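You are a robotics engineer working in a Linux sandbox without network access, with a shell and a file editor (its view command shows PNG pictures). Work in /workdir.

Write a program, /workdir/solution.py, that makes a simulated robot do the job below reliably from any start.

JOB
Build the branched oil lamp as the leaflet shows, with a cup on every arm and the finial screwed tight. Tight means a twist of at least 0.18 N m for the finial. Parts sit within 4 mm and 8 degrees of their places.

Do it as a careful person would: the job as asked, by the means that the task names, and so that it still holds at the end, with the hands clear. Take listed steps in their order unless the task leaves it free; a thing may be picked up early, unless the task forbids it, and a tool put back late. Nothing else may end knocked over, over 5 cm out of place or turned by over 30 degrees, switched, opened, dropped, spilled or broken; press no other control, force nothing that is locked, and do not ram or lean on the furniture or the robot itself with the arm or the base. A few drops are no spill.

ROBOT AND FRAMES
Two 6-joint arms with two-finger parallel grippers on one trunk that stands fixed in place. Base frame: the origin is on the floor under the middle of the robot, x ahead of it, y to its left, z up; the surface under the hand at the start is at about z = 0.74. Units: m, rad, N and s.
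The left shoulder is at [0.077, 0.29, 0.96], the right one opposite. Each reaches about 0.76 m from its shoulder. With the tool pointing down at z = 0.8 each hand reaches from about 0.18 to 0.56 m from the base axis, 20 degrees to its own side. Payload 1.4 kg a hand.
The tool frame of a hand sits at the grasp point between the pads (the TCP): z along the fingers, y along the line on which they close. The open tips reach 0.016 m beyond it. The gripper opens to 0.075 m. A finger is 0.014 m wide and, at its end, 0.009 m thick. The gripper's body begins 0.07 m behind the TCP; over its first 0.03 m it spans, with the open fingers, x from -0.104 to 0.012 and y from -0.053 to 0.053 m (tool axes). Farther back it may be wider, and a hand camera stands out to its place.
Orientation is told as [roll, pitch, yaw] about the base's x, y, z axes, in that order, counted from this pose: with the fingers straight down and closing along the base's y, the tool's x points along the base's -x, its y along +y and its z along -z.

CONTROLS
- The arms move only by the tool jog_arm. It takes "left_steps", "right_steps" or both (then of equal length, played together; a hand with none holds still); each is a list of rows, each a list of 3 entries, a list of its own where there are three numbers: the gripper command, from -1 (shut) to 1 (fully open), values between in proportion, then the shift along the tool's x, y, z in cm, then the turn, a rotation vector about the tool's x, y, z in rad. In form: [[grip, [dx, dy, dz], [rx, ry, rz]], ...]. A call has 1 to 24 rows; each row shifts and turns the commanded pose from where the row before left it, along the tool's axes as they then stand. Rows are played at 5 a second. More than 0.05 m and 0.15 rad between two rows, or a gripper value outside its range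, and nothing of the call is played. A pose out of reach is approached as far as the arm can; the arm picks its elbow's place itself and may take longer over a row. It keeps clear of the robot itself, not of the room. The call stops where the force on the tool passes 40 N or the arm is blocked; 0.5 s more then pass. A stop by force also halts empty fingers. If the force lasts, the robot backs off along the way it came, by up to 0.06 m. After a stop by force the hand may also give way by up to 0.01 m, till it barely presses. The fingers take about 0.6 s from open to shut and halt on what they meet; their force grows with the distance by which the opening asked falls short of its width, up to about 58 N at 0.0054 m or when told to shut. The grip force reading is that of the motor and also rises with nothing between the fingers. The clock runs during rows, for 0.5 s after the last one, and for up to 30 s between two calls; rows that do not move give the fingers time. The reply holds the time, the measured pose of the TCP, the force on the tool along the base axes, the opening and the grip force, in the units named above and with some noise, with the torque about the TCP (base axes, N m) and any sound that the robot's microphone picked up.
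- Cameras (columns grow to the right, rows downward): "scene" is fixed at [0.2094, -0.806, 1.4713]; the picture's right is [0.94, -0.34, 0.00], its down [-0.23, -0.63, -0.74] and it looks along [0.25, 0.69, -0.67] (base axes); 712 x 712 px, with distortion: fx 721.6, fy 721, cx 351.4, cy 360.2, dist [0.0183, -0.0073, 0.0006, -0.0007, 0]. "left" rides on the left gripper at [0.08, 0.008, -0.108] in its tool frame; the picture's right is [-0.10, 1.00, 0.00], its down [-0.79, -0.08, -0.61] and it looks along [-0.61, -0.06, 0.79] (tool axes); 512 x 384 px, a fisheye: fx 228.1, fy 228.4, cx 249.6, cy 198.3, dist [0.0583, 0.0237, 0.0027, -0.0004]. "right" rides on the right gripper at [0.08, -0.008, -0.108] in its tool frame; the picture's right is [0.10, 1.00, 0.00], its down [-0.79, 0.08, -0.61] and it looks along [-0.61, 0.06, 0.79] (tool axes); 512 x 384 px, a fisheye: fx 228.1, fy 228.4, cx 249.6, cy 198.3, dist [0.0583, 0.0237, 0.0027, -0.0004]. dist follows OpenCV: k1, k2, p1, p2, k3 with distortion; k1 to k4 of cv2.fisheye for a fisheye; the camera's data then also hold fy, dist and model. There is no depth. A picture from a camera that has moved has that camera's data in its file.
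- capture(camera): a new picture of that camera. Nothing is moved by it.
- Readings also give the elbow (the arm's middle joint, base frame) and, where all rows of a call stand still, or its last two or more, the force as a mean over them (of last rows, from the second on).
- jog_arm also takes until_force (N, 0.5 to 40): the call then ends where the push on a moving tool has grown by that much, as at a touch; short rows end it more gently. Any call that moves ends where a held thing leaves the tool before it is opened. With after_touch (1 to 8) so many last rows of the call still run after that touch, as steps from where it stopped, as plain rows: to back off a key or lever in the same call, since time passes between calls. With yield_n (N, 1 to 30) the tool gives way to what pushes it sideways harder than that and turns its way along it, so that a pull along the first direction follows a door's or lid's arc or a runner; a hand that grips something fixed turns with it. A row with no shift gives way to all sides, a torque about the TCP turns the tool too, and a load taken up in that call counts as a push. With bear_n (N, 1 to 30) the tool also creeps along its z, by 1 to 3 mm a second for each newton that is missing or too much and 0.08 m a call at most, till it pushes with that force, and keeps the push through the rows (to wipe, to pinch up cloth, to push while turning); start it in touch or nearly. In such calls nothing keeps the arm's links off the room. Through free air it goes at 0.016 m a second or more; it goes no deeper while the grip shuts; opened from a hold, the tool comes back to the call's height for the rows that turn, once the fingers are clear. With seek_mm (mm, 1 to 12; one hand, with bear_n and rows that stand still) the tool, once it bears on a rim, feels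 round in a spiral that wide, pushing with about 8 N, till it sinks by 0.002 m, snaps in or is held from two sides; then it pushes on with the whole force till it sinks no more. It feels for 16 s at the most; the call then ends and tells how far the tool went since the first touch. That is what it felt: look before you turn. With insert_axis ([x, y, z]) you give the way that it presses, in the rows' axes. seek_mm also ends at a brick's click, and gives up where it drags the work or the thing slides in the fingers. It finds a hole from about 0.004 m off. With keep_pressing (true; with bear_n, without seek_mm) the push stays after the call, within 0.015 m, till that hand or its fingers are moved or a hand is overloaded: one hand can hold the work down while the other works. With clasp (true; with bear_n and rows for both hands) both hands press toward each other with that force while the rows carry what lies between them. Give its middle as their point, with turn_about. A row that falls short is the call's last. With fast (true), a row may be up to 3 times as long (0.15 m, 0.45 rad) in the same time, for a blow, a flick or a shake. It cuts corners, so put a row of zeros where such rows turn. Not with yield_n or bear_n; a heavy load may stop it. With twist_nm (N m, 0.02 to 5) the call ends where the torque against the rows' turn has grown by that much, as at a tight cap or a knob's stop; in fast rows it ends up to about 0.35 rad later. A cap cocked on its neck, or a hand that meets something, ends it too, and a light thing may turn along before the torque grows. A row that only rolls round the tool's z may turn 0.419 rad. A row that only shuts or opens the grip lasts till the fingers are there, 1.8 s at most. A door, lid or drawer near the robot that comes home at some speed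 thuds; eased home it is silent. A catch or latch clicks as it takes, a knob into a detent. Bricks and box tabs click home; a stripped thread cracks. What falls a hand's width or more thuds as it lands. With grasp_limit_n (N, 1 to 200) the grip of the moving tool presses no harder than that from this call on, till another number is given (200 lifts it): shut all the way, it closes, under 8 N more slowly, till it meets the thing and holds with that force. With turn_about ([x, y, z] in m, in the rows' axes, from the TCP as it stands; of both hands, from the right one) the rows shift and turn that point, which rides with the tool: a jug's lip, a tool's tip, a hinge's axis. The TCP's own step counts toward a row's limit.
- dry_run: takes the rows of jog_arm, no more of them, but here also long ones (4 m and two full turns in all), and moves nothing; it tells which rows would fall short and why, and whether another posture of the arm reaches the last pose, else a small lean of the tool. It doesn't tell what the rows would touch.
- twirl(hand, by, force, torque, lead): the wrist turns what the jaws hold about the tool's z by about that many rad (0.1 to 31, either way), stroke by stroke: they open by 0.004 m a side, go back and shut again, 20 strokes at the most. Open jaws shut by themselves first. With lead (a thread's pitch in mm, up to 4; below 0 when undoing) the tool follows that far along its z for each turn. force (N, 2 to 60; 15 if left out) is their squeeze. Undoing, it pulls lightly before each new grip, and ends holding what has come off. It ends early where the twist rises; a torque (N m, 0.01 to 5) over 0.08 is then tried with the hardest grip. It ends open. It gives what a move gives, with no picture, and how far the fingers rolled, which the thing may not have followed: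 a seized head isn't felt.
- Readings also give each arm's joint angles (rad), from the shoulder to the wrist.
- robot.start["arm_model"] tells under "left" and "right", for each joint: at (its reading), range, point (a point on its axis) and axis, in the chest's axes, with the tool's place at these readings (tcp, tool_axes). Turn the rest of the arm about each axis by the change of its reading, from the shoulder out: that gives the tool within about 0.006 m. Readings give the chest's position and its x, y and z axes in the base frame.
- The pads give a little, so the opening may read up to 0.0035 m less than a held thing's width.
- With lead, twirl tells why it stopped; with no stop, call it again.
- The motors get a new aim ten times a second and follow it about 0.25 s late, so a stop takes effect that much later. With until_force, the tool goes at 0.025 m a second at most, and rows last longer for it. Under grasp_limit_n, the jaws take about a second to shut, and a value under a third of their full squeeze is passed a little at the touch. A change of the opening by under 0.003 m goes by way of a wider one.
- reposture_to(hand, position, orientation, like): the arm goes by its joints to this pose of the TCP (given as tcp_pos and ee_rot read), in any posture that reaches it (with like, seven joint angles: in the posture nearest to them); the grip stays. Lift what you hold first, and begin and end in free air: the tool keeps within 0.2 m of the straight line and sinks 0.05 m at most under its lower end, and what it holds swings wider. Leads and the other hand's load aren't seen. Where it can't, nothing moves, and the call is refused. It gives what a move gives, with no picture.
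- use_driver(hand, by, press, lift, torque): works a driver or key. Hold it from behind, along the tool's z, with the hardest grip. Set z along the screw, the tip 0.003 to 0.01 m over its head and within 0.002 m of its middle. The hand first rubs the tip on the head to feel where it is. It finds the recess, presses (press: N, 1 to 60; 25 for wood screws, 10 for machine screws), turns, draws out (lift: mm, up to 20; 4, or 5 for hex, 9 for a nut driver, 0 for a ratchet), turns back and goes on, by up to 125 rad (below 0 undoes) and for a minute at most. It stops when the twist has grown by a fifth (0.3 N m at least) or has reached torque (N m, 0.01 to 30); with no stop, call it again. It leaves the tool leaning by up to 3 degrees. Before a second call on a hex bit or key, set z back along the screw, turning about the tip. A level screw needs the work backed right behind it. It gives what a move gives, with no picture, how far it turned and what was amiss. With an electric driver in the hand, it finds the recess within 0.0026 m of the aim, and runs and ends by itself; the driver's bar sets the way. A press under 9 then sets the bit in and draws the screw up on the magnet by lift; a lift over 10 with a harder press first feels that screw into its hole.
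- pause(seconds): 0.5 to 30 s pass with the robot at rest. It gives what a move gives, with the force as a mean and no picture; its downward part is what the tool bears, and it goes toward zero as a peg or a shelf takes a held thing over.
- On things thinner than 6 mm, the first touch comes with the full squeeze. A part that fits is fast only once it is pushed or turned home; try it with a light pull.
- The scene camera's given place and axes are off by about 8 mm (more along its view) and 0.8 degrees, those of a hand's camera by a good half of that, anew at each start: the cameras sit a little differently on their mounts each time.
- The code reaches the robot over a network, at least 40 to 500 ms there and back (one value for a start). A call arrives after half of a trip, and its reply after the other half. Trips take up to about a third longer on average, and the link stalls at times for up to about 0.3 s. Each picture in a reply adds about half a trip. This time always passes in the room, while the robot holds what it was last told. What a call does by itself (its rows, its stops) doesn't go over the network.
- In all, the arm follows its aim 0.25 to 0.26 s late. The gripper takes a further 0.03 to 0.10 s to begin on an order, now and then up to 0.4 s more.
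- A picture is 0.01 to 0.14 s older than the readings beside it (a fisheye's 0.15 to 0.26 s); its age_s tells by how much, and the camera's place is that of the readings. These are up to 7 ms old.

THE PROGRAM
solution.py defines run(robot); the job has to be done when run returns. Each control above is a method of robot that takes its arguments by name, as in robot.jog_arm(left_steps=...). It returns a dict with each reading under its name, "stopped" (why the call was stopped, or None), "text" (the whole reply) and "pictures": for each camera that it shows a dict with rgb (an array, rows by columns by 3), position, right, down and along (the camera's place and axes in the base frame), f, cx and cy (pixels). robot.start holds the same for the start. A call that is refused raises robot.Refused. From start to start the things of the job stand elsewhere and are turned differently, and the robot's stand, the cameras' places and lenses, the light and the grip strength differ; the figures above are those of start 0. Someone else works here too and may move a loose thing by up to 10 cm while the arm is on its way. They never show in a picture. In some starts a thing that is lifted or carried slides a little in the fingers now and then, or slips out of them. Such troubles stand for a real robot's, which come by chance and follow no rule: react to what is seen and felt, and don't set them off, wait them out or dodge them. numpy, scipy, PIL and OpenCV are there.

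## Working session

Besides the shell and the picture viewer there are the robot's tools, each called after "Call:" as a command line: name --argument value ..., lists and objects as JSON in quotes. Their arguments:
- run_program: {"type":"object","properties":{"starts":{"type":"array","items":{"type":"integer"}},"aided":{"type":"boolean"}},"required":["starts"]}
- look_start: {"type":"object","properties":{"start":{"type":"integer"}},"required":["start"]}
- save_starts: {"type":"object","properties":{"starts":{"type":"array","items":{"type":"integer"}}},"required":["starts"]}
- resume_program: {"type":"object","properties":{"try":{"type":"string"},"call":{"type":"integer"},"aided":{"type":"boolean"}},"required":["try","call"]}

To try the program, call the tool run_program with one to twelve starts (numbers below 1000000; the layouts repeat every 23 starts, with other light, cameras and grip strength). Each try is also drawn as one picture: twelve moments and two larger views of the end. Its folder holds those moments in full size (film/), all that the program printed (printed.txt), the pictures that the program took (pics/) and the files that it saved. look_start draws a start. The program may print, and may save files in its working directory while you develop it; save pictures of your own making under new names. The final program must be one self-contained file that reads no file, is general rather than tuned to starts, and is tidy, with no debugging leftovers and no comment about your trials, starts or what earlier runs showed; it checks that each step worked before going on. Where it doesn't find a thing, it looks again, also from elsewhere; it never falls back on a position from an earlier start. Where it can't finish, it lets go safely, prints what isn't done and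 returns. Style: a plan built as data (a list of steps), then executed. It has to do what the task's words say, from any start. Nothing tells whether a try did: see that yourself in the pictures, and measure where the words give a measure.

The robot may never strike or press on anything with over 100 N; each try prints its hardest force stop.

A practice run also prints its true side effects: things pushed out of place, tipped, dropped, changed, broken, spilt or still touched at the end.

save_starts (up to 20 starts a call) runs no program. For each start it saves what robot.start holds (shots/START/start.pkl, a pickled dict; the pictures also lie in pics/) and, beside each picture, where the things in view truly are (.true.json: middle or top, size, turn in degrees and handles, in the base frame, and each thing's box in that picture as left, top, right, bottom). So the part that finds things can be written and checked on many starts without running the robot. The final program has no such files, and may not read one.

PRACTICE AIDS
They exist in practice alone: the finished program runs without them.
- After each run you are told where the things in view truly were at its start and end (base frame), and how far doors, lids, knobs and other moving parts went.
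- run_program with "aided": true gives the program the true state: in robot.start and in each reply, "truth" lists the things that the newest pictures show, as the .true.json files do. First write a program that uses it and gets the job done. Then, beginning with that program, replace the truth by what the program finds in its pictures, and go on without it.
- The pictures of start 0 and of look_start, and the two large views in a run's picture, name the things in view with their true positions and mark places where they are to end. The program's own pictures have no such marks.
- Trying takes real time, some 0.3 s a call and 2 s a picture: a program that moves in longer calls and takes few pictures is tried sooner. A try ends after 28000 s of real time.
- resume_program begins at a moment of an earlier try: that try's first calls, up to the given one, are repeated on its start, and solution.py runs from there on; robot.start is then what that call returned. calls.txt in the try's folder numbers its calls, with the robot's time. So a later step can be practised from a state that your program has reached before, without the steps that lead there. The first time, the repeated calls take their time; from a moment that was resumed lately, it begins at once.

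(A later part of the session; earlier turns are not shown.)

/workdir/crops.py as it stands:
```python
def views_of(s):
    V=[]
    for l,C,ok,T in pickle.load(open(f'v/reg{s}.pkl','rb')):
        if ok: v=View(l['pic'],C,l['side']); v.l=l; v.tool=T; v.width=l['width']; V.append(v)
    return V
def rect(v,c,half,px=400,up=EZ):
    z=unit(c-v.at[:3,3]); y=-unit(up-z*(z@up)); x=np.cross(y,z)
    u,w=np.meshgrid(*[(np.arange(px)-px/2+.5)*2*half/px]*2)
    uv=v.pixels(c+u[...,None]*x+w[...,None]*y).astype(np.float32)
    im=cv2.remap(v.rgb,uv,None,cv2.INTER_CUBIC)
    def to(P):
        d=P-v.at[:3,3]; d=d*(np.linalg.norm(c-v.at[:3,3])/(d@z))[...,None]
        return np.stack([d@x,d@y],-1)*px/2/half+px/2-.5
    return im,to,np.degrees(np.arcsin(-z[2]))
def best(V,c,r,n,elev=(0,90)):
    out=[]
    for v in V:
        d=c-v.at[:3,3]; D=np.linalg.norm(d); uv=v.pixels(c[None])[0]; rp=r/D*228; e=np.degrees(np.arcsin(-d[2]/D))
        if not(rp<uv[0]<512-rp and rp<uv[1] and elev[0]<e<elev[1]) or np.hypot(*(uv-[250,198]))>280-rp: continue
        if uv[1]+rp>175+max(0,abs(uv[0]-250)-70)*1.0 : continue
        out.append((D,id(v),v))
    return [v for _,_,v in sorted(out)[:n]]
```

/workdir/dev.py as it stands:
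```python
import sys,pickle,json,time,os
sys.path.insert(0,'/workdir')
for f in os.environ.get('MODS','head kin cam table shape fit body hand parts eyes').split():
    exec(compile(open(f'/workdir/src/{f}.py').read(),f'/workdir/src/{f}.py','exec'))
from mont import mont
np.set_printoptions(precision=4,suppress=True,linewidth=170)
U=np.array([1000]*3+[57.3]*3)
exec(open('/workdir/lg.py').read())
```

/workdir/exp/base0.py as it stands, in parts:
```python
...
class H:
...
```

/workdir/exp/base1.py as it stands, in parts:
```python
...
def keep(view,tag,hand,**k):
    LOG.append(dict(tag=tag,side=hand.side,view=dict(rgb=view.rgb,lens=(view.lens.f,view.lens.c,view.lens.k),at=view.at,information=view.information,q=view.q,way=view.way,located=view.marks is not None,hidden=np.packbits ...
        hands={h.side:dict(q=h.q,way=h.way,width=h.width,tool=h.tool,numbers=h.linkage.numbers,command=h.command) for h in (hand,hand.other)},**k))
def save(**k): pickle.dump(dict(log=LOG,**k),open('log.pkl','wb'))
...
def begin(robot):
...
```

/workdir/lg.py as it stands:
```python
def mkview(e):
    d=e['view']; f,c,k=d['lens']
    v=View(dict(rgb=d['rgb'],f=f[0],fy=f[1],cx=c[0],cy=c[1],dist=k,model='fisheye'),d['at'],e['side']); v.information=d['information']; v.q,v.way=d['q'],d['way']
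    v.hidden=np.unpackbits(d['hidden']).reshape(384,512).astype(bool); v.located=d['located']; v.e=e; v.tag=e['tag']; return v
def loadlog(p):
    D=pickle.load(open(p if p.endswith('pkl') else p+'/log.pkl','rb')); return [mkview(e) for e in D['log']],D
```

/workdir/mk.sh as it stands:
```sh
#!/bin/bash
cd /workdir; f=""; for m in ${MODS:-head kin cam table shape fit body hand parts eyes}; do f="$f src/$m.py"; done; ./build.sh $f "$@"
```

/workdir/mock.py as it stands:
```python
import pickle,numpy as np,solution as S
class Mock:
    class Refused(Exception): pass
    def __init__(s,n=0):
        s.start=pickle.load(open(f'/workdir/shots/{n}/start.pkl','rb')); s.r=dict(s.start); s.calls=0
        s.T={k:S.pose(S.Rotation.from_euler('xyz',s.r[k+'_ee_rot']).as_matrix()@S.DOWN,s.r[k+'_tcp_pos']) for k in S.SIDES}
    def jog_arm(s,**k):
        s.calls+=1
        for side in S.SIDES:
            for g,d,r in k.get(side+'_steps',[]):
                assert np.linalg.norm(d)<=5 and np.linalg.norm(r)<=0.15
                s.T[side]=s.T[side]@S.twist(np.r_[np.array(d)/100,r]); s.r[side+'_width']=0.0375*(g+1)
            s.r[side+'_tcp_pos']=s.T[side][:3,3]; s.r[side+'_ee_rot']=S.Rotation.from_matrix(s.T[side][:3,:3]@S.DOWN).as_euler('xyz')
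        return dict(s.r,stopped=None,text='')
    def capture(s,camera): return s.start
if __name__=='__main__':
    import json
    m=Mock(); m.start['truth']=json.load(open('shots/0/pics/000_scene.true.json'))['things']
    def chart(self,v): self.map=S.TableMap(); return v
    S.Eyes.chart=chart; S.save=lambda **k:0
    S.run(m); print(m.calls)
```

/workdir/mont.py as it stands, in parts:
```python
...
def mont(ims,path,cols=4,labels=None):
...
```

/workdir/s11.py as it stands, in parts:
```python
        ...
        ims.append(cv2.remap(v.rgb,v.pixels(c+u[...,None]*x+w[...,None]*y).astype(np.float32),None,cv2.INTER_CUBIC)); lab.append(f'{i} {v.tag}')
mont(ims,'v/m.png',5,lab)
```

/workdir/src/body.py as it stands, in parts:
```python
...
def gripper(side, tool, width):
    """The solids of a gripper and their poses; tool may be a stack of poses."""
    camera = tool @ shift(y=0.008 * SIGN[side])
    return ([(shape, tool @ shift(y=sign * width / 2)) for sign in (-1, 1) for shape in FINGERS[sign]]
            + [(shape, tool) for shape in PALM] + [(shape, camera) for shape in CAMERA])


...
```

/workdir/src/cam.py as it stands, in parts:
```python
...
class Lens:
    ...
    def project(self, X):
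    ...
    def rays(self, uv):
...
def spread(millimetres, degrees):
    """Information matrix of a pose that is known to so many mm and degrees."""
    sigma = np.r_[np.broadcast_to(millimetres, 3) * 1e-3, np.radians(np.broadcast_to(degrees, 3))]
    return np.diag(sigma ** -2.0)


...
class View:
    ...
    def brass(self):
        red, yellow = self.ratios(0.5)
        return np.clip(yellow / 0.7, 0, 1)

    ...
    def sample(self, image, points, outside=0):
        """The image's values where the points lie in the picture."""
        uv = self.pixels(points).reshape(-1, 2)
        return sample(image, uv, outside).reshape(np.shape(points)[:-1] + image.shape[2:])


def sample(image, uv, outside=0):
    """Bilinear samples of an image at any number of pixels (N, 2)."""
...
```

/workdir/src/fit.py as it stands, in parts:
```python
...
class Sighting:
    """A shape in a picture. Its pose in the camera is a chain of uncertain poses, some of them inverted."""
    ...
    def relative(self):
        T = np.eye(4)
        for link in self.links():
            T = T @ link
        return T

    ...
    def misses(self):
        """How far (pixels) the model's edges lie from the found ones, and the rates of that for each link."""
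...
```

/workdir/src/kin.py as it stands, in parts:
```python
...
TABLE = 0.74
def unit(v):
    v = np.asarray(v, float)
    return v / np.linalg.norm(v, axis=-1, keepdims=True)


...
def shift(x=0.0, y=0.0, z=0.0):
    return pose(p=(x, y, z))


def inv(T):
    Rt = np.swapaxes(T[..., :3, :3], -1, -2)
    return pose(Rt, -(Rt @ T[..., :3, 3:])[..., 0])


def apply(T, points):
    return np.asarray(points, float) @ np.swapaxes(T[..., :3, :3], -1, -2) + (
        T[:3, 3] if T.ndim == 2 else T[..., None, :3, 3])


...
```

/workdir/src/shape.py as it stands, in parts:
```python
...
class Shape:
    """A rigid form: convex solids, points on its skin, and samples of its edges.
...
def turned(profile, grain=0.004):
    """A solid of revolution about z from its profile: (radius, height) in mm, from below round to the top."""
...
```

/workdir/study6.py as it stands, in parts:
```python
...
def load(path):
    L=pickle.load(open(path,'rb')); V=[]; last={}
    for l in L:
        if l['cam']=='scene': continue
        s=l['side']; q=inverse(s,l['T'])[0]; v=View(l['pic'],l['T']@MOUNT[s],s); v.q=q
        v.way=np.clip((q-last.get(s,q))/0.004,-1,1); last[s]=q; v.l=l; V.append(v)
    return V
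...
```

Call:
run_program --starts '[1]'

```text
start 1: the program ran to its end; ended at 181 s after 120 calls; force stops 0; side effects: none; picture: runs/007_start1/film.png
truly, at the start (base frame, m): lamp foot middle [0.44, -0.14, 0.849], turned -90.0 degrees; drip dish middle [0.627, -0.325, 0.751], turned -115.0 degrees; short baluster middle [0.643, -0.158, 0.755], turned 70.0 degrees; cross hub middle [0.3, -0.182, 0.749], turned 168.0 degrees; long lamp arm middle [0.321, 0.376, 0.747], turned -8.0 degrees; oil cup middle [0.315, -0.029, 0.754], turned 34.0 degrees; long lamp arm middle [0.445, 0.028, 0.747], turned 88.0 degrees; oil cup middle [0.368, 0.054, 0.754], turned -140.0 degrees; long lamp arm middle [0.626, 0.013, 0.748], turned 88.0 degrees; oil cup middle [0.489, -0.296, 0.754], turned -36.0 degrees; long lamp arm middle [0.413, 0.226, 0.769], turned 88.0 degrees; oil cup middle [0.574, -0.15, 0.754], turned -69.0 degrees; tall baluster middle [0.361, -0.415, 0.77], turned 123.0 degrees; straight hub middle [0.335, -0.362, 0.749], turned -179.0 degrees; short lamp arm middle [0.453, 0.206, 0.77], turned 88.0 degrees; oil cup middle [0.53, 0.009, 0.754], turned 58.0 degrees
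truly, at the end (base frame, m): lamp foot middle [0.44, -0.14, 0.849], turned -90.0 degrees; drip dish middle [0.627, -0.325, 0.751], turned -115.0 degrees; short baluster middle [0.643, -0.158, 0.755], turned 70.0 degrees; cross hub middle [0.3, -0.182, 0.749], turned 168.0 degrees; long lamp arm middle [0.321, 0.376, 0.747], turned -8.0 degrees; oil cup middle [0.315, -0.029, 0.754], turned 34.0 degrees; long lamp arm middle [0.445, 0.028, 0.747], turned 88.0 degrees; oil cup middle [0.368, 0.054, 0.754], turned -140.0 degrees; long lamp arm middle [0.626, 0.013, 0.748], turned 88.0 degrees; oil cup middle [0.489, -0.296, 0.754], turned -36.0 degrees; long lamp arm middle [0.413, 0.226, 0.769], turned 88.0 degrees; oil cup middle [0.574, -0.15, 0.754], turned -69.0 degrees; tall baluster middle [0.361, -0.415, 0.77], turned 123.0 degrees; straight hub middle [0.335, -0.362, 0.749], turned -179.0 degrees; short lamp arm middle [0.453, 0.206, 0.77], turned 88.0 degrees; oil cup middle [0.53, 0.009, 0.754], turned 58.0 degrees
```

```bash
cd /workdir; python3 - <<'E'
import pickle,numpy as np
np.set_printoptions(precision=1,suppress=True,linewidth=220)
r=pickle.load(open('runs/007_start1/rec.pkl','rb'))
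for k,v in r.items():
    v=np.array(v); print(k)
    for row in v.T[:4]: print('  ',' '.join('%5.1f'%x for x in row))
    if k in('hold','ax0'): print('  F',' '.join('%5.1f'%x for x in v.T[4]))
E
sed -n '1,8p;62,76p' runs/007_start1/calls.txt | tr '\n' ';'
```

```text
ax0
     0.5   1.0   1.5   2.0   2.5   3.0   3.5   4.0   4.5   5.0   4.5   4.0   3.5   3.0   2.5   2.0   1.5   1.0   0.5   0.0
     2.2   3.3   2.2   2.1   2.1   2.6   2.6   2.8   2.8   2.8   3.0   4.2   4.2   4.2   2.9   1.7   1.6   0.8  -0.5  -1.0
     0.2   0.1   0.0  -0.5  -0.2   0.5   0.0   0.0   0.0   0.0  -0.7  -0.1  -0.1  -1.1   0.0   0.1   0.1  -0.1   0.0   0.7
     5.2   4.0   3.2   2.7   2.7   1.8   1.2   1.2   0.8   0.9   0.9   1.2   1.3   1.3   0.9  -1.1  -1.1  -2.2  -2.6  -2.4
  F  -0.4  -0.9   0.0  -1.1  -1.2  -0.5  -4.5  -2.0  -2.2  -2.0 -10.8  -3.1   0.2   7.7   1.5   1.7   2.9   2.8   5.7   2.4
ax1
     0.5   1.0   1.5   2.0   2.5   3.0   3.5   4.0   4.5   5.0   4.5   4.0   3.5   3.0   2.5   2.0   1.5   1.0   0.5   0.0
    -1.1  -1.1  -1.1  -1.2  -1.7  -1.3  -0.9  -0.8  -0.9  -0.9  -0.8  -0.6  -0.6  -0.7  -0.6  -0.9  -1.1  -1.1  -1.2  -1.2
     0.8   0.8   0.7   1.2   2.1   1.9   2.6   2.5   2.8   4.1   3.9   3.7   3.7   3.2   2.7   2.4   2.1   1.5   1.3   1.3
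    -2.4  -2.4  -2.4  -2.3  -2.0  -2.0  -2.0  -1.9  -1.7  -1.3  -1.5  -1.7  -1.6  -1.4  -1.5  -1.3  -1.5  -1.7  -1.7  -1.5
ax2
     0.5   1.0   1.5   2.0   2.5   3.0   3.5   4.0   4.5   5.0   4.5   4.0   3.5   3.0   2.5   2.0   1.5   1.0   0.5   0.0
    -0.9  -0.6  -0.6  -0.5  -0.7  -0.7  -0.4   0.2  -0.2   0.0   0.2   0.3   0.2   0.4   0.6   0.5   0.7   0.4   0.3  -0.5
     1.1   1.0   1.1   1.1   1.1   1.1   0.7   1.0   1.5   1.3   0.9   0.7   0.7   1.0   0.5   0.6   0.5   0.5   0.5   0.7
    -1.7  -1.0  -0.8  -0.8  -0.5  -0.5   0.2   0.6   0.8   2.1   2.1   2.0   2.1   1.9   1.9   1.9   2.0   1.0   1.0  -0.6
hold
     0.0   1.0   1.0   1.0   2.0   2.0   2.0   3.0
     2.0   2.4   2.4   2.5   2.5   2.6   2.6   2.7
     3.0   2.8   2.9   2.9   2.9   2.6   2.6   2.7
     0.6   0.7   0.7   0.7   0.7   0.6   0.6   0.6
  F  -9.0  -2.4  -2.5  -3.3  -2.4  -2.4  -2.7  -2.4
fast
     0.0   0.0   0.5   1.0   1.5   1.0   0.5   0.0
    -0.3   0.9   1.6   0.2   2.2   2.4   1.9  -0.4
    -0.6   0.4   1.2   0.4  -0.5  -0.2  -1.1  -1.1
     1.4   2.7   2.5   2.1   2.8   2.9   2.4  -0.2
mid
     0.0   0.0   0.5   1.0   1.5   1.0   0.5   0.0
     0.9  -0.3  -0.5  -0.3   1.4   0.2   0.2   0.1
    -0.3  -0.1   0.3   0.6   1.0   0.6   0.2  -0.5
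     1.4   0.9   1.4   0.5   3.1   1.7   1.2   0.9
slow
     0.0   0.0   0.5   1.0   1.5   1.0   0.5   0.0
     0.8   0.0   0.6   1.0   0.8   0.6  -0.1   0.3
     0.5  -0.1  -0.2   0.6   1.0   0.7   0.6   1.0
     2.3   2.2   2.0   1.9   2.0   2.4   0.3   1.7
dither
     0.0   0.0   0.5   1.0   1.5   1.0   0.5   0.0
    -0.3  -0.2   0.6   1.1   2.3   1.4   1.6   0.3
    -1.0  -0.9  -0.3   1.1   0.4   1.0  -0.4   0.0
    -0.7  -1.0  -0.9  -0.6   0.9  -0.6   0.0   1.4
servo
     0.0   1.0   2.0   3.0   4.0   5.0   0.0   1.0   2.0   3.0   4.0   5.0   0.0   1.0   2.0   3.0   4.0   5.0
     0.6   0.7   0.5  -0.4  -0.3  -1.3  -0.1  -0.5  -0.0   1.0   1.0   1.0  -0.3  -0.3   0.0  -0.7   0.0   0.2
    -1.4   0.1  -0.6  -0.4   0.0  -0.1  -0.1   0.2   0.6   0.8  -0.2   0.0   0.8   1.0   0.5  -0.4   0.1  -0.3
     0.9   1.1   0.6  -0.3  -0.3  -1.1  -2.6  -2.5  -1.9   0.2   0.8   0.7   0.8   0.9   0.8   0.8   0.4   0.4
1 1.3 s jog_arm;2 3.0 s jog_arm;3 4.0 s jog_arm;4 5.0 s jog_arm;5 6.0 s jog_arm;6 7.0 s jog_arm;7 8.0 s jog_arm;8 8.9 s jog_arm;62 61.8 s jog_arm;63 62.7 s jog_arm;64 64.0 s pause;65 65.3 s pause;66 66.5 s pause;67 67.5 s jog_arm;68 68.5 s jog_arm;69 69.5 s jog_arm;70 72.5 s jog_arm;71 74.0 s jog_arm;72 75.6 s jog_arm;73 77.3 s jog_arm;74 78.9 s jog_arm;75 80.5 s jog_arm;76 82.0 s jog_arm;
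```

```bash
cd /workdir; export OMP_NUM_THREADS=1
cat > dim.py <<'E'
exec(open('/workdir/dev.py').read()); exec(open('crops.py').read())
import copy
class B:
    def __init__(s,at,info): s.at,s.information=at,info
UP=spread((20,20,0.4),(0.1,0.1,30))
def near(V,c,n,dmax=0.33,r=0.01):
    out=[]
    for v in V:
        d=np.linalg.norm(c-v.at[:3,3]); X=apply(inv(v.at),c[None]); uv=v.lens.project(X)
        if d<dmax and X[0,2]>0 and sample(v.clear,uv)[0]>.9 and sample(v.hidden.astype(np.float32),uv)[0]<.1 and sample(v.brass,uv+np.array([[0,0],[3,0],[0,3],[-3,0],[0,-3],[8,8],[-8,-8],[8,-8],[-8,8]])).max()>=r: out.append((d,id(v),v))
    return [v for _,_,v in sorted(out)[:n]]
def blockers(v):
    return gripper(v.side,v.at@inv(MOUNT[v.side]),0.075)[:6]
def sight(V,shape,b,brass=True):
    S=[]
    for v in V:
        v.shades; v.clear; w=copy.copy(v); w.information=spread(1,0.15) if getattr(v,'located',True) else spread(3,0.6)
        S.append(Sighting(w,shape,[(w,True),(b,False)],blockers(w),brass))
    return S
def overlay(s,px=380,half=None,found=True):
    T=s.relative(); c=apply(T,s.shape.middle); half=half or s.shape.radius*1.15
    z=unit(c); up=T[:3,2] if abs(T[:3,2]@z)<0.97 else T[:3,0]; y=-unit(up-z*(z@up)); x=np.cross(y,z)
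    u,w=np.meshgrid(*[np.linspace(-half,half,px)]*2)
    im=cv2.remap(s.view.rgb,s.view.lens.project(c+u[...,None]*x+w[...,None]*y).astype(np.float32),None,cv2.INTER_CUBIC)
    def to(d): d=d*(np.linalg.norm(c)/(d@z))[:,None]; return ((np.c_[d@x,d@y]+half)*(px-1)/2/half).round().astype(int)
    if found:
        for p,b,st in zip(to(s.view.lens.rays(s.found)),s.bare,s.strength):
            if st>0.04: cv2.circle(im,tuple(p.tolist()),1,(255,0,255) if b else (0,128,255),-1)
    for p in to(apply(T,s.shape.edges[s.index,0])): cv2.circle(im,tuple(p.tolist()),1,(0,255,0),-1)
    return im
_pieces=pieces
def dimfit(make,x0,sd,groups,rounds=4,reach=2.5):
    """groups: list of (sightings, body)"""
    global pieces
    x=np.array(x0,float); sd=np.broadcast_to(sd,x.shape)*1.0
    tid=Shape.tidied; 
    for r in range(rounds):
        rec=[]; masks=[]
        def p1(l,s): n=_pieces(l,s); rec.append(n); return n
        pieces=p1; sh=make(x); pieces=_pieces
        D=[]
        for k in range(len(x)):
            if sd[k]==0: D.append(np.zeros((len(sh.edges),3))); continue
            s2=make(x+0.002*np.eye(len(x))[k]); d,i=cKDTree(np.c_[s2.edges[:,0],0.001*s2.edges[:,1],0.001*(s2.edges[:,2]+s2.edges[:,3])]).query(np.c_[sh.edges[:,0],0.001*sh.edges[:,1],0.001*(sh.edges[:,2]+sh.edges[:,3])])
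            D.append((s2.edges[i,0]-sh.edges[:,0])/0.002*(d<2e-5)[:,None])
        D=np.array(D); H=np.diag(1/np.maximum(sd,1e-4)**2); g=H@(x-x0); R=[]
        for S,b,info in groups:
            b.information=info
            for s in S: s.shape=sh; s.view.information=spread(1,0.15) if getattr(s.view,'located',True) else spread(3,.6)
            fit(S,(reach*1.5,reach) if r==0 else (reach,))
            n=len(x); m=n+6+6*len(S); HH=np.zeros((m,m)); gg=np.zeros(m); HH[n:n+6,n:n+6]=info
            for j,s in enumerate(S):
                k=n+6+6*j; HH[k:k+6,k:k+6]=spread(.7,.12) if getattr(s.view,'located',True) else spread(3,.6)
                miss,J=s.misses(); A=np.zeros((len(miss),m)); A[:,k:k+6]=J[0]; A[:,n:n+6]=J[1]; A[:,:n]=np.einsum('kni,ni->nk',D[:,s.index],J[1][:,:3])
                w=s.share*np.clip(s.strength/0.1,0,1)**2/(1+(miss/(1.2 if r<2 else .7))**2)**2/0.25
                HH+=A.T@(A*w[:,None]); gg+=A.T@(miss*w); R.append(np.c_[miss,s.bare,s.strength])
            Kk=HH[:n,n:]@np.linalg.inv(HH[n:,n:]); H+=HH[:n,:n]-Kk@HH[n:,:n]; g+=gg[:n]-Kk@gg[n:]
        x=x-np.linalg.solve(H,g)
    R=np.vstack(R); R=R[R[:,2]>.06]
    print('   mad bare %.2f (%d) other %.2f (%d)'%(1.48*np.median(np.abs(R[R[:,1]>0,0])) if (R[:,1]>0).any() else 0,(R[:,1]>0).sum(),1.48*np.median(np.abs(R[R[:,1]==0,0])),(R[:,1]==0).sum()))
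    return x,np.sqrt(np.diag(np.linalg.inv(H)))
E
cat > s12.py <<'E'
exec(open('/workdir/dim.py').read())
V,D=loadlog('runs/006_start0'); V0=views_of('0b')
P={'tall baluster':[(0,0),(12.5,0),(12.5,4),(9.5,9),(9.5,18),(13.5,27),(13.5,33),(9.5,42),(9.5,51),(12.5,56),(12.5,60),(6.3,60),(6.3,56)],
'short baluster':[(0,0),(12.5,0),(12.5,3),(16,8),(18,15),(16,22),(12.5,27),(12.5,30),(6.3,30),(6.3,26)],
'finial':[(0,0),(16,0),(16,11),(9,16),(9,19),(13,25),(8,38),(1,50),(0,50)],
'cup':[(0,0),(9.5,0),(9.5,2),(6.5,6),(7,9),(15,13),(19.5,20),(20.5,28),(19,28),(17,19),(8,13),(0,12)],
'dish':[(0,0),(52,0),(58,4),(61,12),(59.5,12),(52,3),(11.5,3),(11.5,22),(6.3,22),(6.3,18)],
'foot':[(0,0),(73,0),(73,6),(45,13),(12,18),(0,18)],
'bowl':[(0,0),(14,0),(11,8),(11,18),(24,24),(30,32),(30,40),(28,40),(22,28),(11,24),(11,40),(6.3,40),(6.3,36)]}
C={'tall baluster':[(0.416,-0.326)],'short baluster':[(0.441,-0.484)],'finial':[(0.584,-0.356)],'cup':[(0.377,-0.016),(0.461,0.231)],'dish':[(0.699,-0.294)],'foot':[(0.49,-0.04)],'bowl':[(0.495,-0.41)]}
def blob(V,c,z,r=0.04):
    G=np.stack(np.meshgrid(*[np.arange(-r,r,0.001)]*2,[z]),-1).reshape(-1,3)+np.r_[c,TABLE]
    num=sum(v.sample(v.brass,G)*v.sample(v.clear*~v.hidden,G) for v in V); den=sum(v.sample(v.clear*~v.hidden,G) for v in V)
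    m=num/(den+.1)>0.7; return G[m].mean(0)[:2]
if __name__=='__main__':
  ims=[]
  for name in sys.argv[1:]:
    groups=[]
    for W in ((V0,) if name=='bowl' else (V,V0)):
      for c in C[name]:
        c=blob(W[:20] if W is V else near(W,np.r_[c,.75],20,.6),c,0.008 if name in('dish','foot') else 0.02,0.085 if name in('dish','foot') else 0.04); b=B(shift(*c,TABLE),UP)
        S=sight(near(W,np.r_[c,.76],6),turned(P[name]),b); fit(S,(8,5)); groups.append((S,b,UP)); print(name,b.at[:3,3],len(S))
    p=np.array(P[name],float); sd=np.ones(p.shape)*1.5; sd[p==0]=0
    tie=[k for k in range(1,len(p)) if p[k,1]==p[k-1,1]]; tr=[k for k in range(1,len(p)) if p[k,0]==p[k-1,0] and p[k,0]==6.3]
    def prof(x):
        p=x.reshape(-1,2).copy()
        for k in tie: p[k,1]=p[k-1,1]
        for k in tr: p[k,0]=p[k-1,0]
        return p
    x,e=dimfit(lambda x:turned(prof(x)),p.ravel(),sd.ravel(),groups,5)
    print(prof(x).round(1).tolist()); print(e.reshape(-1,2).round(1).tolist())
    for S,b,_ in groups[:2]: ims+=[overlay(s) for s in S[:2]]
  mont(ims,'v/m.png',4)
E
time python3 s12.py "tall baluster" "short baluster" finial bowl
```

```text
tall baluster [ 0.4139 -0.3239  0.7398] 6
tall baluster [ 0.4154 -0.3239  0.74  ] 6
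   mad bare 0.34 (776) other 0.24 (255)
[[0.0, 0.0], [12.2, 0.0], [12.2, 2.7], [9.3, 9.1], [9.0, 17.5], [12.9, 25.9], [13.3, 33.3], [9.4, 41.7], [9.1, 51.5], [12.1, 56.4], [12.6, 60.2], [6.1, 60.2], [6.1, 56.0]]
[[0.0, 0.0], [0.1, 0.0], [0.1, 0.3], [0.1, 0.3], [0.1, 0.3], [0.1, 0.3], [0.1, 0.3], [0.1, 0.4], [0.1, 0.3], [0.1, 0.3], [0.1, 0.2], [0.0, 1.5], [1.5, 1.5]]
short baluster [ 0.4395 -0.4833  0.7399] 6
short baluster [ 0.4396 -0.4826  0.7399] 6
   mad bare 0.43 (781) other 0.22 (459)
[[0.0, 0.0], [11.8, 0.0], [12.6, 3.5], [16.6, 8.8], [17.7, 14.7], [17.1, 19.6], [11.7, 26.9], [12.2, 30.1], [6.1, 30.1], [6.1, 26.0]]
[[0.0, 0.0], [0.1, 0.0], [0.2, 0.4], [0.1, 0.2], [0.1, 0.3], [0.1, 0.2], [0.1, 0.2], [0.1, 0.1], [0.0, 1.5], [1.5, 1.5]]
finial [ 0.5633 -0.35    0.7395] 6
finial [ 0.5642 -0.3447  0.7393] 6
   mad bare 0.70 (494) other 0.74 (250)
[[0.0, 0.0], [14.1, 0.0], [15.2, 11.4], [8.6, 16.7], [9.4, 20.1], [12.5, 25.8], [7.9, 37.8], [1.0, 50.5], [0.0, 50.5]]
[[0.0, 0.0], [0.2, 0.0], [0.2, 0.2], [0.1, 0.2], [0.3, 0.6], [0.1, 0.2], [0.4, 0.9], [0.1, 0.2], [0.0, 1.5]]
bowl [ 0.4795 -0.4013  0.74  ] 6
   mad bare 0.71 (272) other 1.21 (570)
[[0.0, 0.0], [13.6, 0.0], [10.2, 8.0], [11.1, 16.5], [24.4, 25.0], [29.5, 31.5], [29.6, 40.3], [28.5, 40.3], [22.0, 28.0], [11.0, 24.0], [11.1, 40.2], [6.5, 40.2], [6.5, 36.0]]
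[[0.0, 0.0], [0.2, 0.0], [0.2, 0.5], [0.5, 0.4], [0.5, 0.4], [0.5, 0.4], [0.5, 0.2], [0.5, 1.5], [1.5, 1.5], [1.5, 1.5], [0.2, 0.2], [0.1, 1.5], [1.5, 1.5]]
real	0m13.239s
user	0m9.572s
sys	0m3.658s
```

View /workdir/v/m.png

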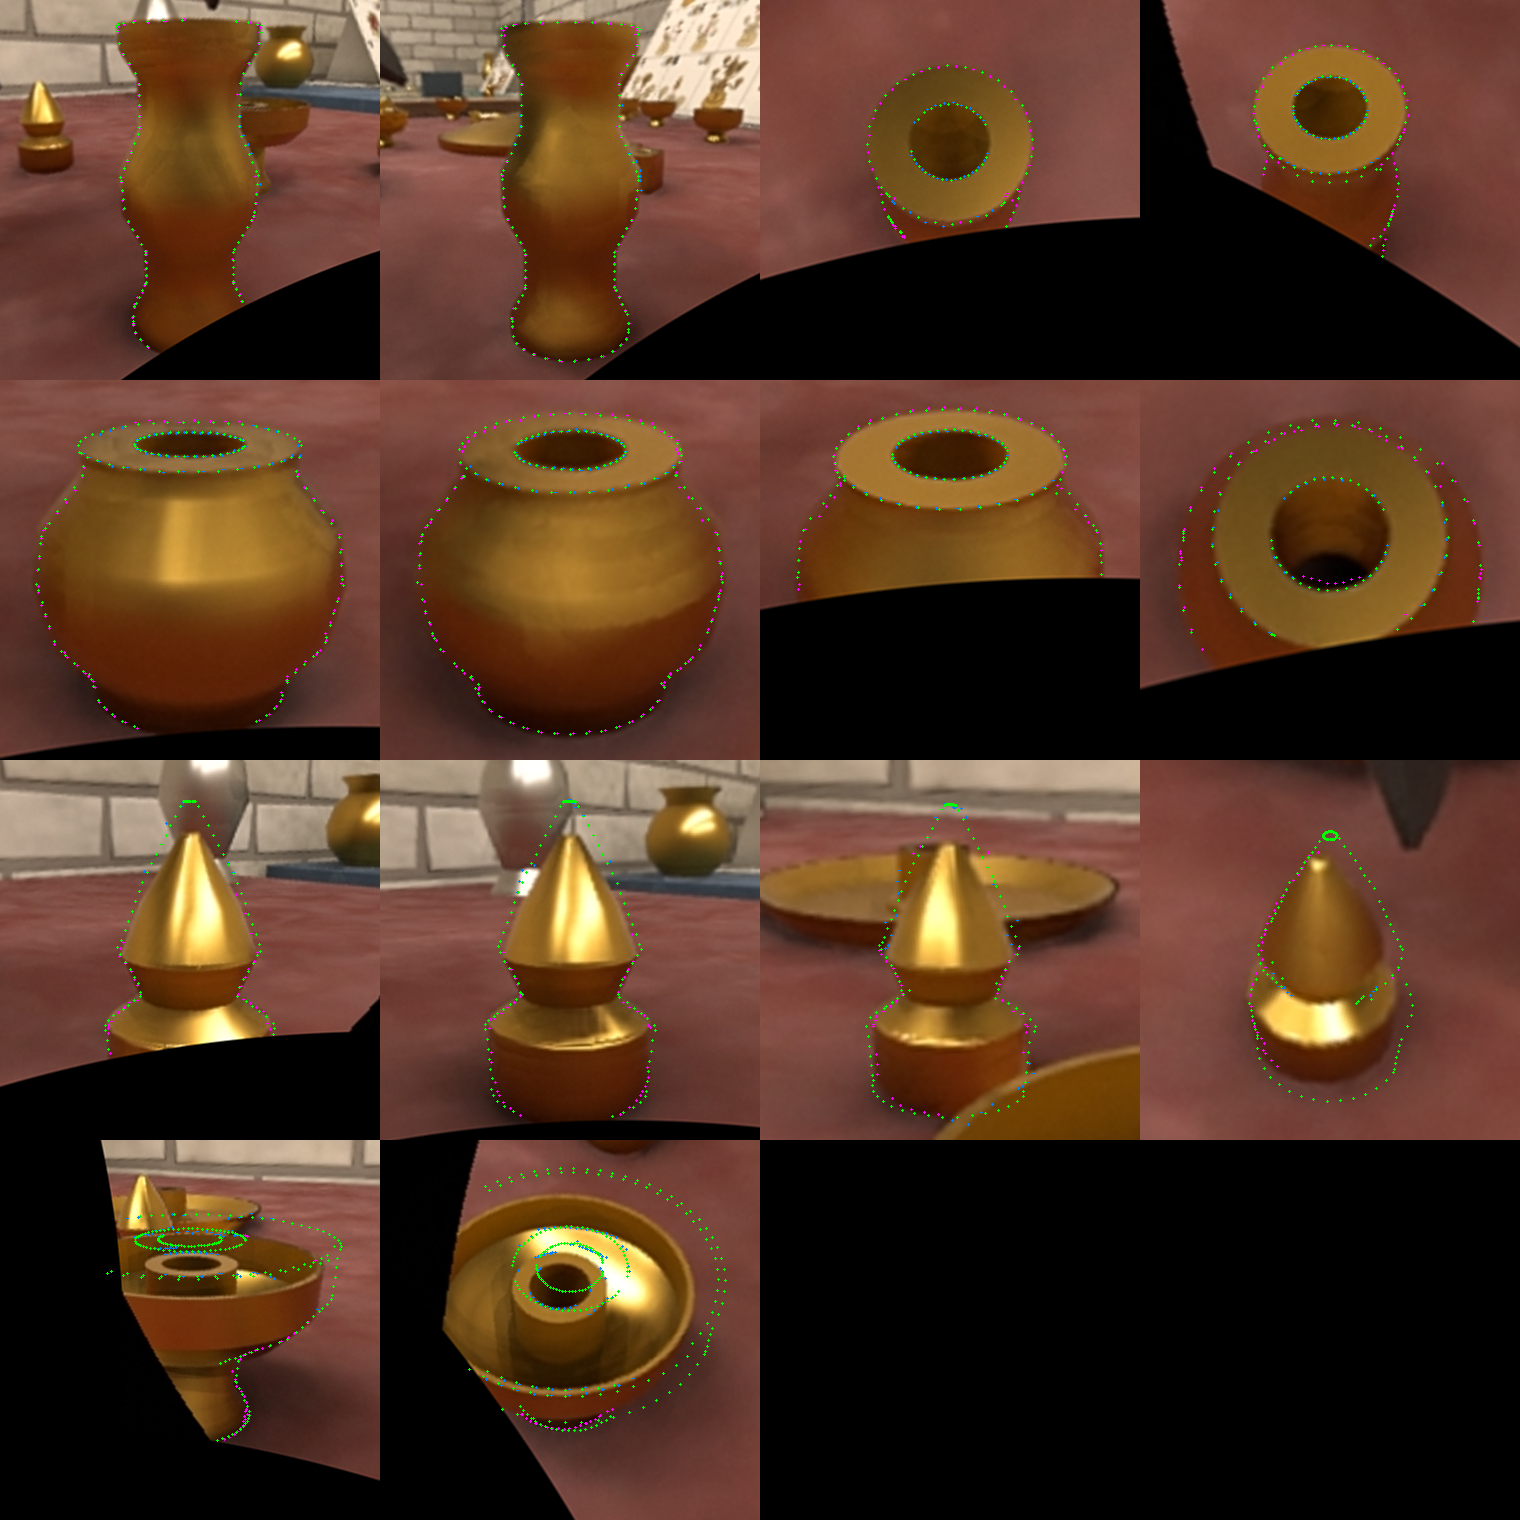

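```bash
cd /workdir; export OMP_NUM_THREADS=1
python3 - <<'E'
s=open('s12.py').read()
s=s.replace("[(0,0),(16,0),(16,11),(9,16),(9,19),(13,25),(8,38),(1,50),(0,50)]","[(0,0),(14,0),(14,11),(8,16),(8,18),(11.5,24),(7,36),(1,45),(0,45)]")
s=s.replace("[(0,0),(14,0),(11,8),(11,18),(24,24),(30,32),(30,40),(28,40),(22,28),(11,24),(11,40),(6.3,40),(6.3,36)]","[(0,0),(12.5,0),(12.5,3),(10,9),(10.5,16),(22,22),(26.5,29),(27,37),(25.5,37),(20,26),(9.5,24),(9.5,37),(6.3,37),(6.3,33)]")
s=s.replace("(0.584,-0.356)","(0.566,-0.345)").replace("(0.495,-0.41)","(0.482,-0.405)")
s=s.replace("for S,b,_ in groups[:2]: ims+=[overlay(s) for s in S[:2]]","for S,b,_ in groups[-2:]: ims+=[overlay(s,300) for s in S[:5 if name=='bowl' else 3 if S is groups[-1][0] else 2]]").replace("'v/m.png',4","'v/m.png',5")
open('s12.py','w').write(s)
E
time python3 s12.py finial bowl cup dish foot | grep -v '^\[\[0.0, 0.0\], \[0\.[0-9], 0.0\]'
```

```text
finial [ 0.5638 -0.3497  0.7395] 6
finial [ 0.5669 -0.3442  0.7388] 6
   mad bare 0.45 (866) other 0.86 (147)
[[0.0, 0.0], [12.9, 0.0], [13.9, 11.8], [8.7, 16.4], [8.3, 18.1], [11.1, 24.2], [7.6, 33.4], [1.3, 44.9], [0.0, 44.9]]
bowl [ 0.4782 -0.4013  0.74  ] 6
   mad bare 0.39 (472) other 0.54 (932)
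[[0.0, 0.0], [12.3, 0.0], [12.3, 2.3], [9.3, 8.1], [9.7, 15.7], [22.1, 23.0], [25.8, 28.1], [26.6, 37.0], [25.4, 37.0], [20.0, 26.0], [9.5, 24.0], [9.5, 36.6], [6.2, 36.6], [6.2, 33.0]]
cup [ 0.3749 -0.0158  0.7396] 6
cup [0.4586 0.2318 0.7399] 2
cup [ 0.3754 -0.0149  0.7394] 6
cup [0.4596 0.2326 0.7396] 6
   mad bare 0.48 (1317) other 0.45 (838)
[[0.0, 0.0], [9.6, 0.0], [9.1, 1.7], [7.2, 4.5], [7.6, 8.9], [15.4, 12.3], [19.4, 18.2], [20.7, 27.1], [19.1, 27.1], [17.0, 19.0], [8.0, 13.0], [0.0, 12.0]]
dish [ 0.7012 -0.2934  0.7392] 6
dish [ 0.6971 -0.2909  0.7396] 6
   mad bare 0.54 (1781) other 0.32 (2146)
[[0.0, 0.0], [51.6, 0.0], [61.2, 6.4], [63.1, 11.1], [63.0, 11.1], [52.0, 3.1], [13.0, 3.1], [12.1, 21.7], [6.0, 21.7], [6.0, 18.0]]
foot [ 0.4891 -0.0395  0.7407] 6
foot [ 0.4898 -0.0379  0.7406] 6
   mad bare 0.51 (1210) other 0.51 (570)
[[0.0, 0.0], [72.9, 0.0], [73.5, 7.4], [44.9, 14.0], [12.2, 19.2], [0.0, 19.2]]
real	0m18.265s
user	0m14.465s
sys	0m3.787s
```

View /workdir/v/m.png

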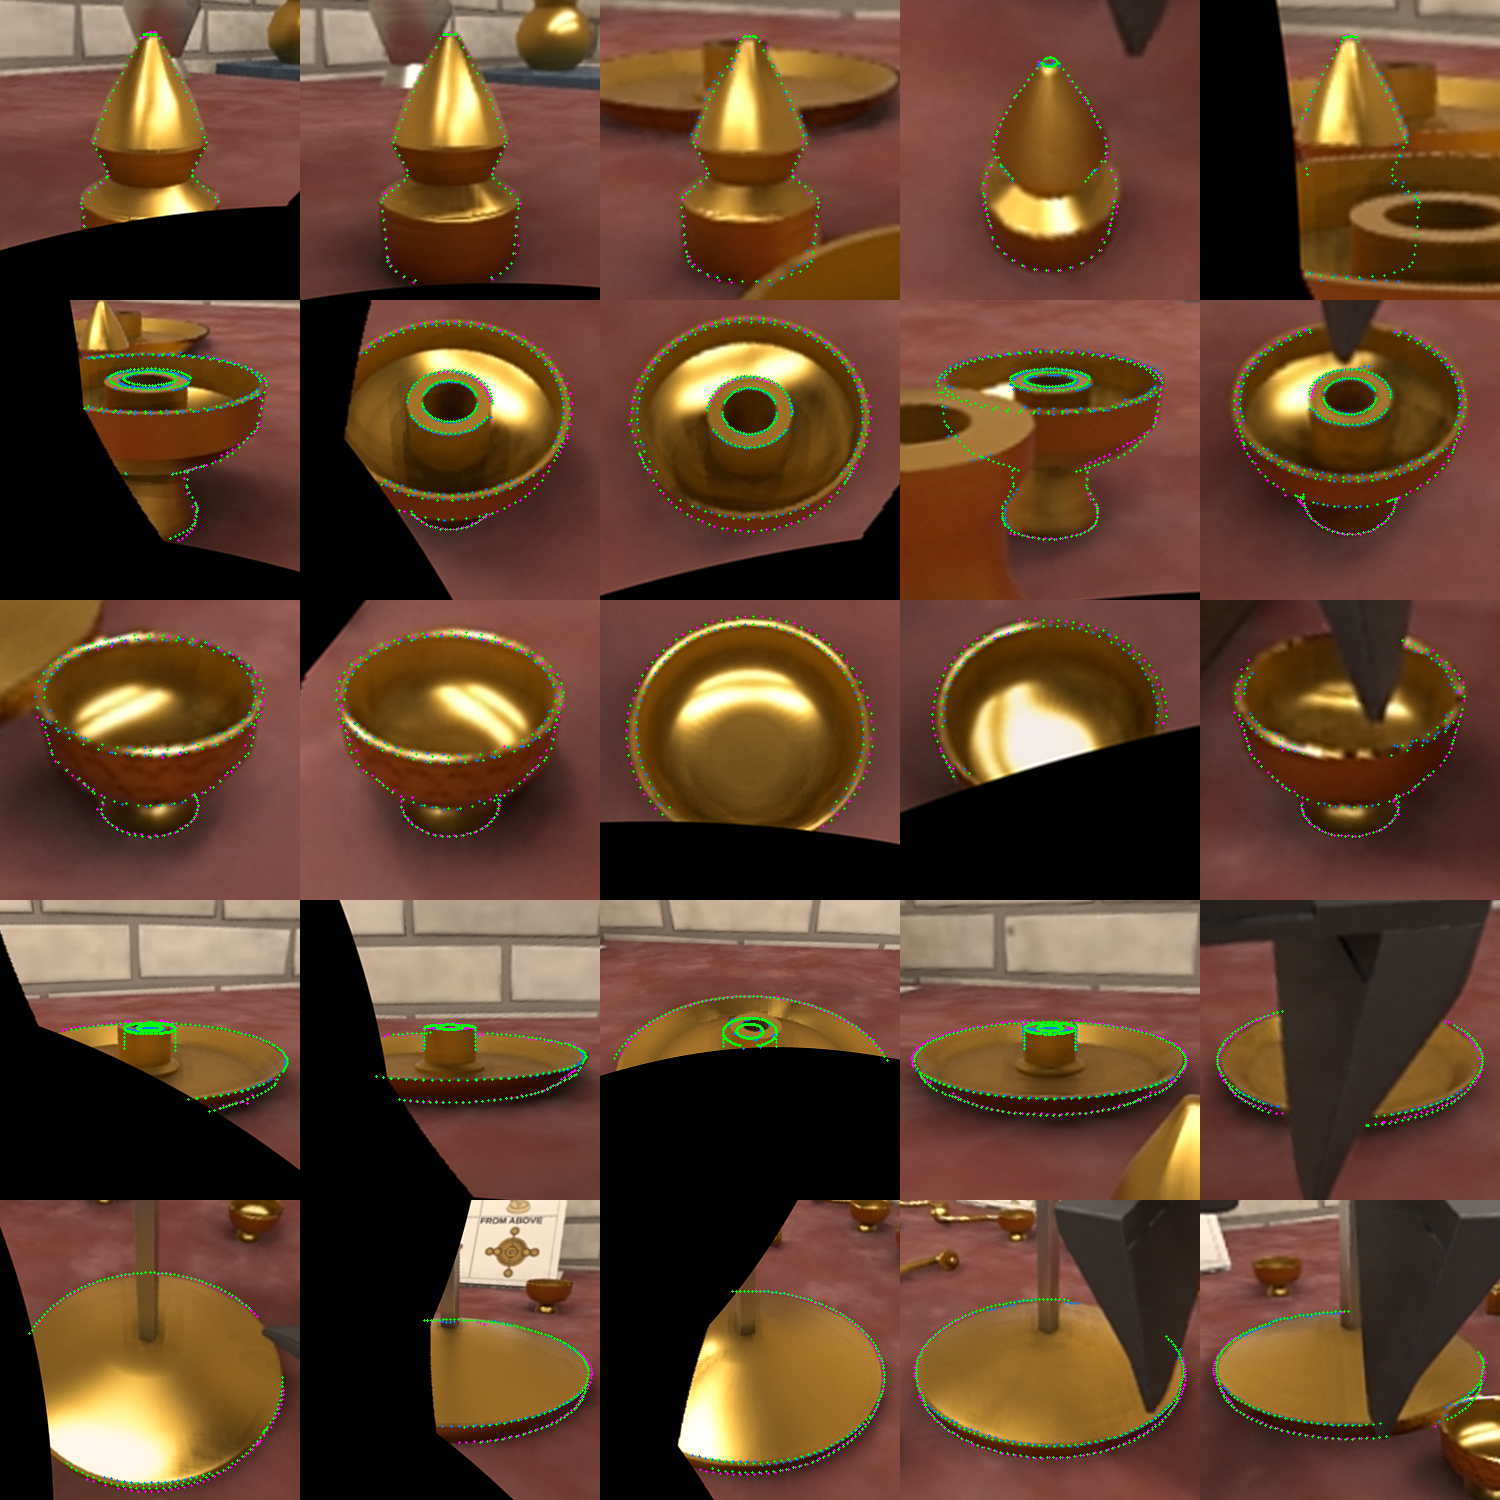

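```bash
cd /workdir; export OMP_NUM_THREADS=1
cat > s13.py <<'E'
__name__='x'
exec(open('/workdir/s12.py').read())
MODE='A'
def peakpos(score,offsets,centre,reach,power=0.5):
    n=np.arange(len(score)); o=offsets[1:-1]-centre[:,None]
    peak=(score[:,1:-1]>=score[:,:-2])&(score[:,1:-1]>score[:,2:])&(np.abs(o)<=reach)
    k=(np.maximum(score[:,1:-1],0)**power*peak*np.exp(-(o/reach)**2)).argmax(1)+1
    low,top,high=score[n,k-1],score[n,k],score[n,k+1]
    return offsets[k]+0.5*np.clip((low-high)/(2*(low+high)-4*top-1e-9),-.5,.5),top*peak[n,k-1]
def locate_edges(shade,offsets,reach,outline):
    rise=shade[:,2:]-shade[:,:-2]; offsets=offsets[1:-1]; n=np.arange(len(shade)); brass=shade[...,3]; mid=len(offsets)//2
    bare=outline&(brass[:,mid:].min(1)<0.3)&(brass[:,:mid+2].max(1)>0.6); rgb=np.linalg.norm(rise[...,:3],axis=-1)
    o,s=peakpos(np.where(bare[:,None],np.maximum(-rise[...,3],0),rgb),offsets,np.zeros(len(n)),reach)
    if MODE=='A': return o,s,bare
    if MODE=='B': sc=np.maximum(rise[...,2]-rise[...,1],0)
    if MODE=='C': sc=rgb
    if MODE=='E': sc=np.maximum(1.6*rise[...,2]-rise[...,1],0)
    if MODE=='F': sc=np.maximum(rise[...,2],0)
    if MODE=='D':
        k=np.clip(((o-offsets[0])*2).round().astype(int)+1,4,shade.shape[1]-5); d=unit(shade[n,k+4,:3]-shade[n,k-4,:3]+1e-6); sc=np.maximum(np.einsum('nkc,nc->nk',rise[...,:3],d),0)
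    o2,s2=peakpos(sc,offsets,o,1.5,1)
    return np.where(bare&(s2>0),o2,o),np.where(bare&(s2==0),s*.3,s),bare
P={'tall baluster':[(0,0),(12.5,0),(12.5,2.7),(9.4,9),(9.3,17.5),(13.3,26),(13.3,33.5),(9.4,42),(9.3,51),(12.3,56.5),(12.5,60),(6.1,60),(6.1,56)],
'short baluster':[(0,0),(12.2,0),(12.2,3),(16.8,9),(18,15),(16.8,20.5),(12,27),(12.2,30),(6.1,30),(6.1,26)],
'cup':[(0,0),(9.5,0),(9.2,1.7),(7.2,4.5),(7.6,8.9),(15.4,12.3),(19.4,18.2),(20.5,27.1),(19,27.1),(17,19),(8,13),(0,12)],
'dish':[(0,0),(52,0),(60,6),(62,11),(61,11),(52,3),(12,3),(12,22),(6,22),(6,18)],
'foot':[(0,0),(73,0),(73,7.4),(45,14),(12,19),(0,19)]}
GG={}
for name in P:
    GG[name]=[]
    for W in (V,V0):
      for c in C[name]:
        c=blob(W[:20] if W is V else near(W,np.r_[c,.75],20,.6),c,0.008 if name in('dish','foot') else 0.02,0.085 if name in('dish','foot') else 0.04); b=B(shift(*c,TABLE),UP)
        S=sight(near(W,np.r_[c,.76],8,.4),turned(P[name]),b); fit(S,(8,5)); GG[name].append((S,b,UP))
for MODE in 'ABCDEF':
  print(MODE)
  for name in P:
    p=np.array(P[name],float); out=[]
    for S,b,info in GG[name]:
        b.information=info
        for s in S: s.view.information=spread(1,.15)
        fit(S,(3,2))
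        for s in S:
            m=s.misses()[0]; k=s.bare&(s.strength>.1)
            if k.sum()>15: out.append((np.median(m[k]),1.48*np.median(np.abs(m[k]-np.median(m[k]))),np.linalg.norm(s.relative()[:3,3])))
    out=np.array(out); print('  %-15s bias %.2f sd %.2f  mad %.2f  slope %.2f'%(name,out[:,0].mean(),out[:,0].std(),out[:,1].mean(),np.polyfit(out[:,2],out[:,0],1)[0]))
E
python3 s13.py
```

```text
A
  tall baluster   bias 0.13 sd 0.26  mad 0.46  slope 1.05
  short baluster  bias 0.07 sd 0.24  mad 0.50  slope 2.09
  cup             bias 0.06 sd 0.15  mad 0.50  slope 0.92
  dish            bias -0.03 sd 0.39  mad 0.68  slope 3.42
  foot            bias -0.00 sd 0.13  mad 0.49  slope -0.45
B
  tall baluster   bias 0.14 sd 0.16  mad 0.37  slope 1.13
  short baluster  bias 0.02 sd 0.15  mad 0.42  slope 1.07
  cup             bias 0.05 sd 0.14  mad 0.48  slope -0.18
  dish            bias 0.00 sd 0.50  mad 0.65  slope 5.49
  foot            bias -0.11 sd 0.22  mad 0.50  slope 1.12
C
  tall baluster   bias -0.10 sd 0.20  mad 0.29  slope -0.32
  short baluster  bias -0.03 sd 0.10  mad 0.47  slope 0.06
  cup             bias 0.17 sd 0.35  mad 0.64  slope 0.76
  dish            bias 0.04 sd 0.24  mad 0.67  slope 2.35
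  foot            bias -0.04 sd 0.09  mad 0.35  slope -0.66
D
  tall baluster   bias -0.04 sd 0.05  mad 0.25  slope -0.10
  short baluster  bias 0.01 sd 0.13  mad 0.42  slope 0.95
  cup             bias 0.17 sd 0.32  mad 0.62  slope 0.79
  dish            bias -0.70 sd 1.11  mad 0.81  slope 4.18
  foot            bias -0.05 sd 0.12  mad 0.33  slope -0.45
E
  tall baluster   bias -0.03 sd 0.18  mad 0.28  slope 0.19
  short baluster  bias 0.01 sd 0.19  mad 0.50  slope 1.90
  cup             bias 0.05 sd 0.19  mad 0.61  slope 1.26
  dish            bias -0.22 sd 0.38  mad 0.67  slope 1.10
  foot            bias -0.38 sd 0.39  mad 0.46  slope -1.76
F
  tall baluster   bias -0.13 sd 0.28  mad 0.40  slope -0.22
  short baluster  bias -0.12 sd 0.39  mad 0.62  slope 3.49
  cup             bias -0.02 sd 0.35  mad 0.78  slope 1.66
  dish            bias -0.39 sd 0.52  mad 0.83  slope -1.01
  foot            bias -0.54 sd 0.41  mad 0.63  slope -0.54
```

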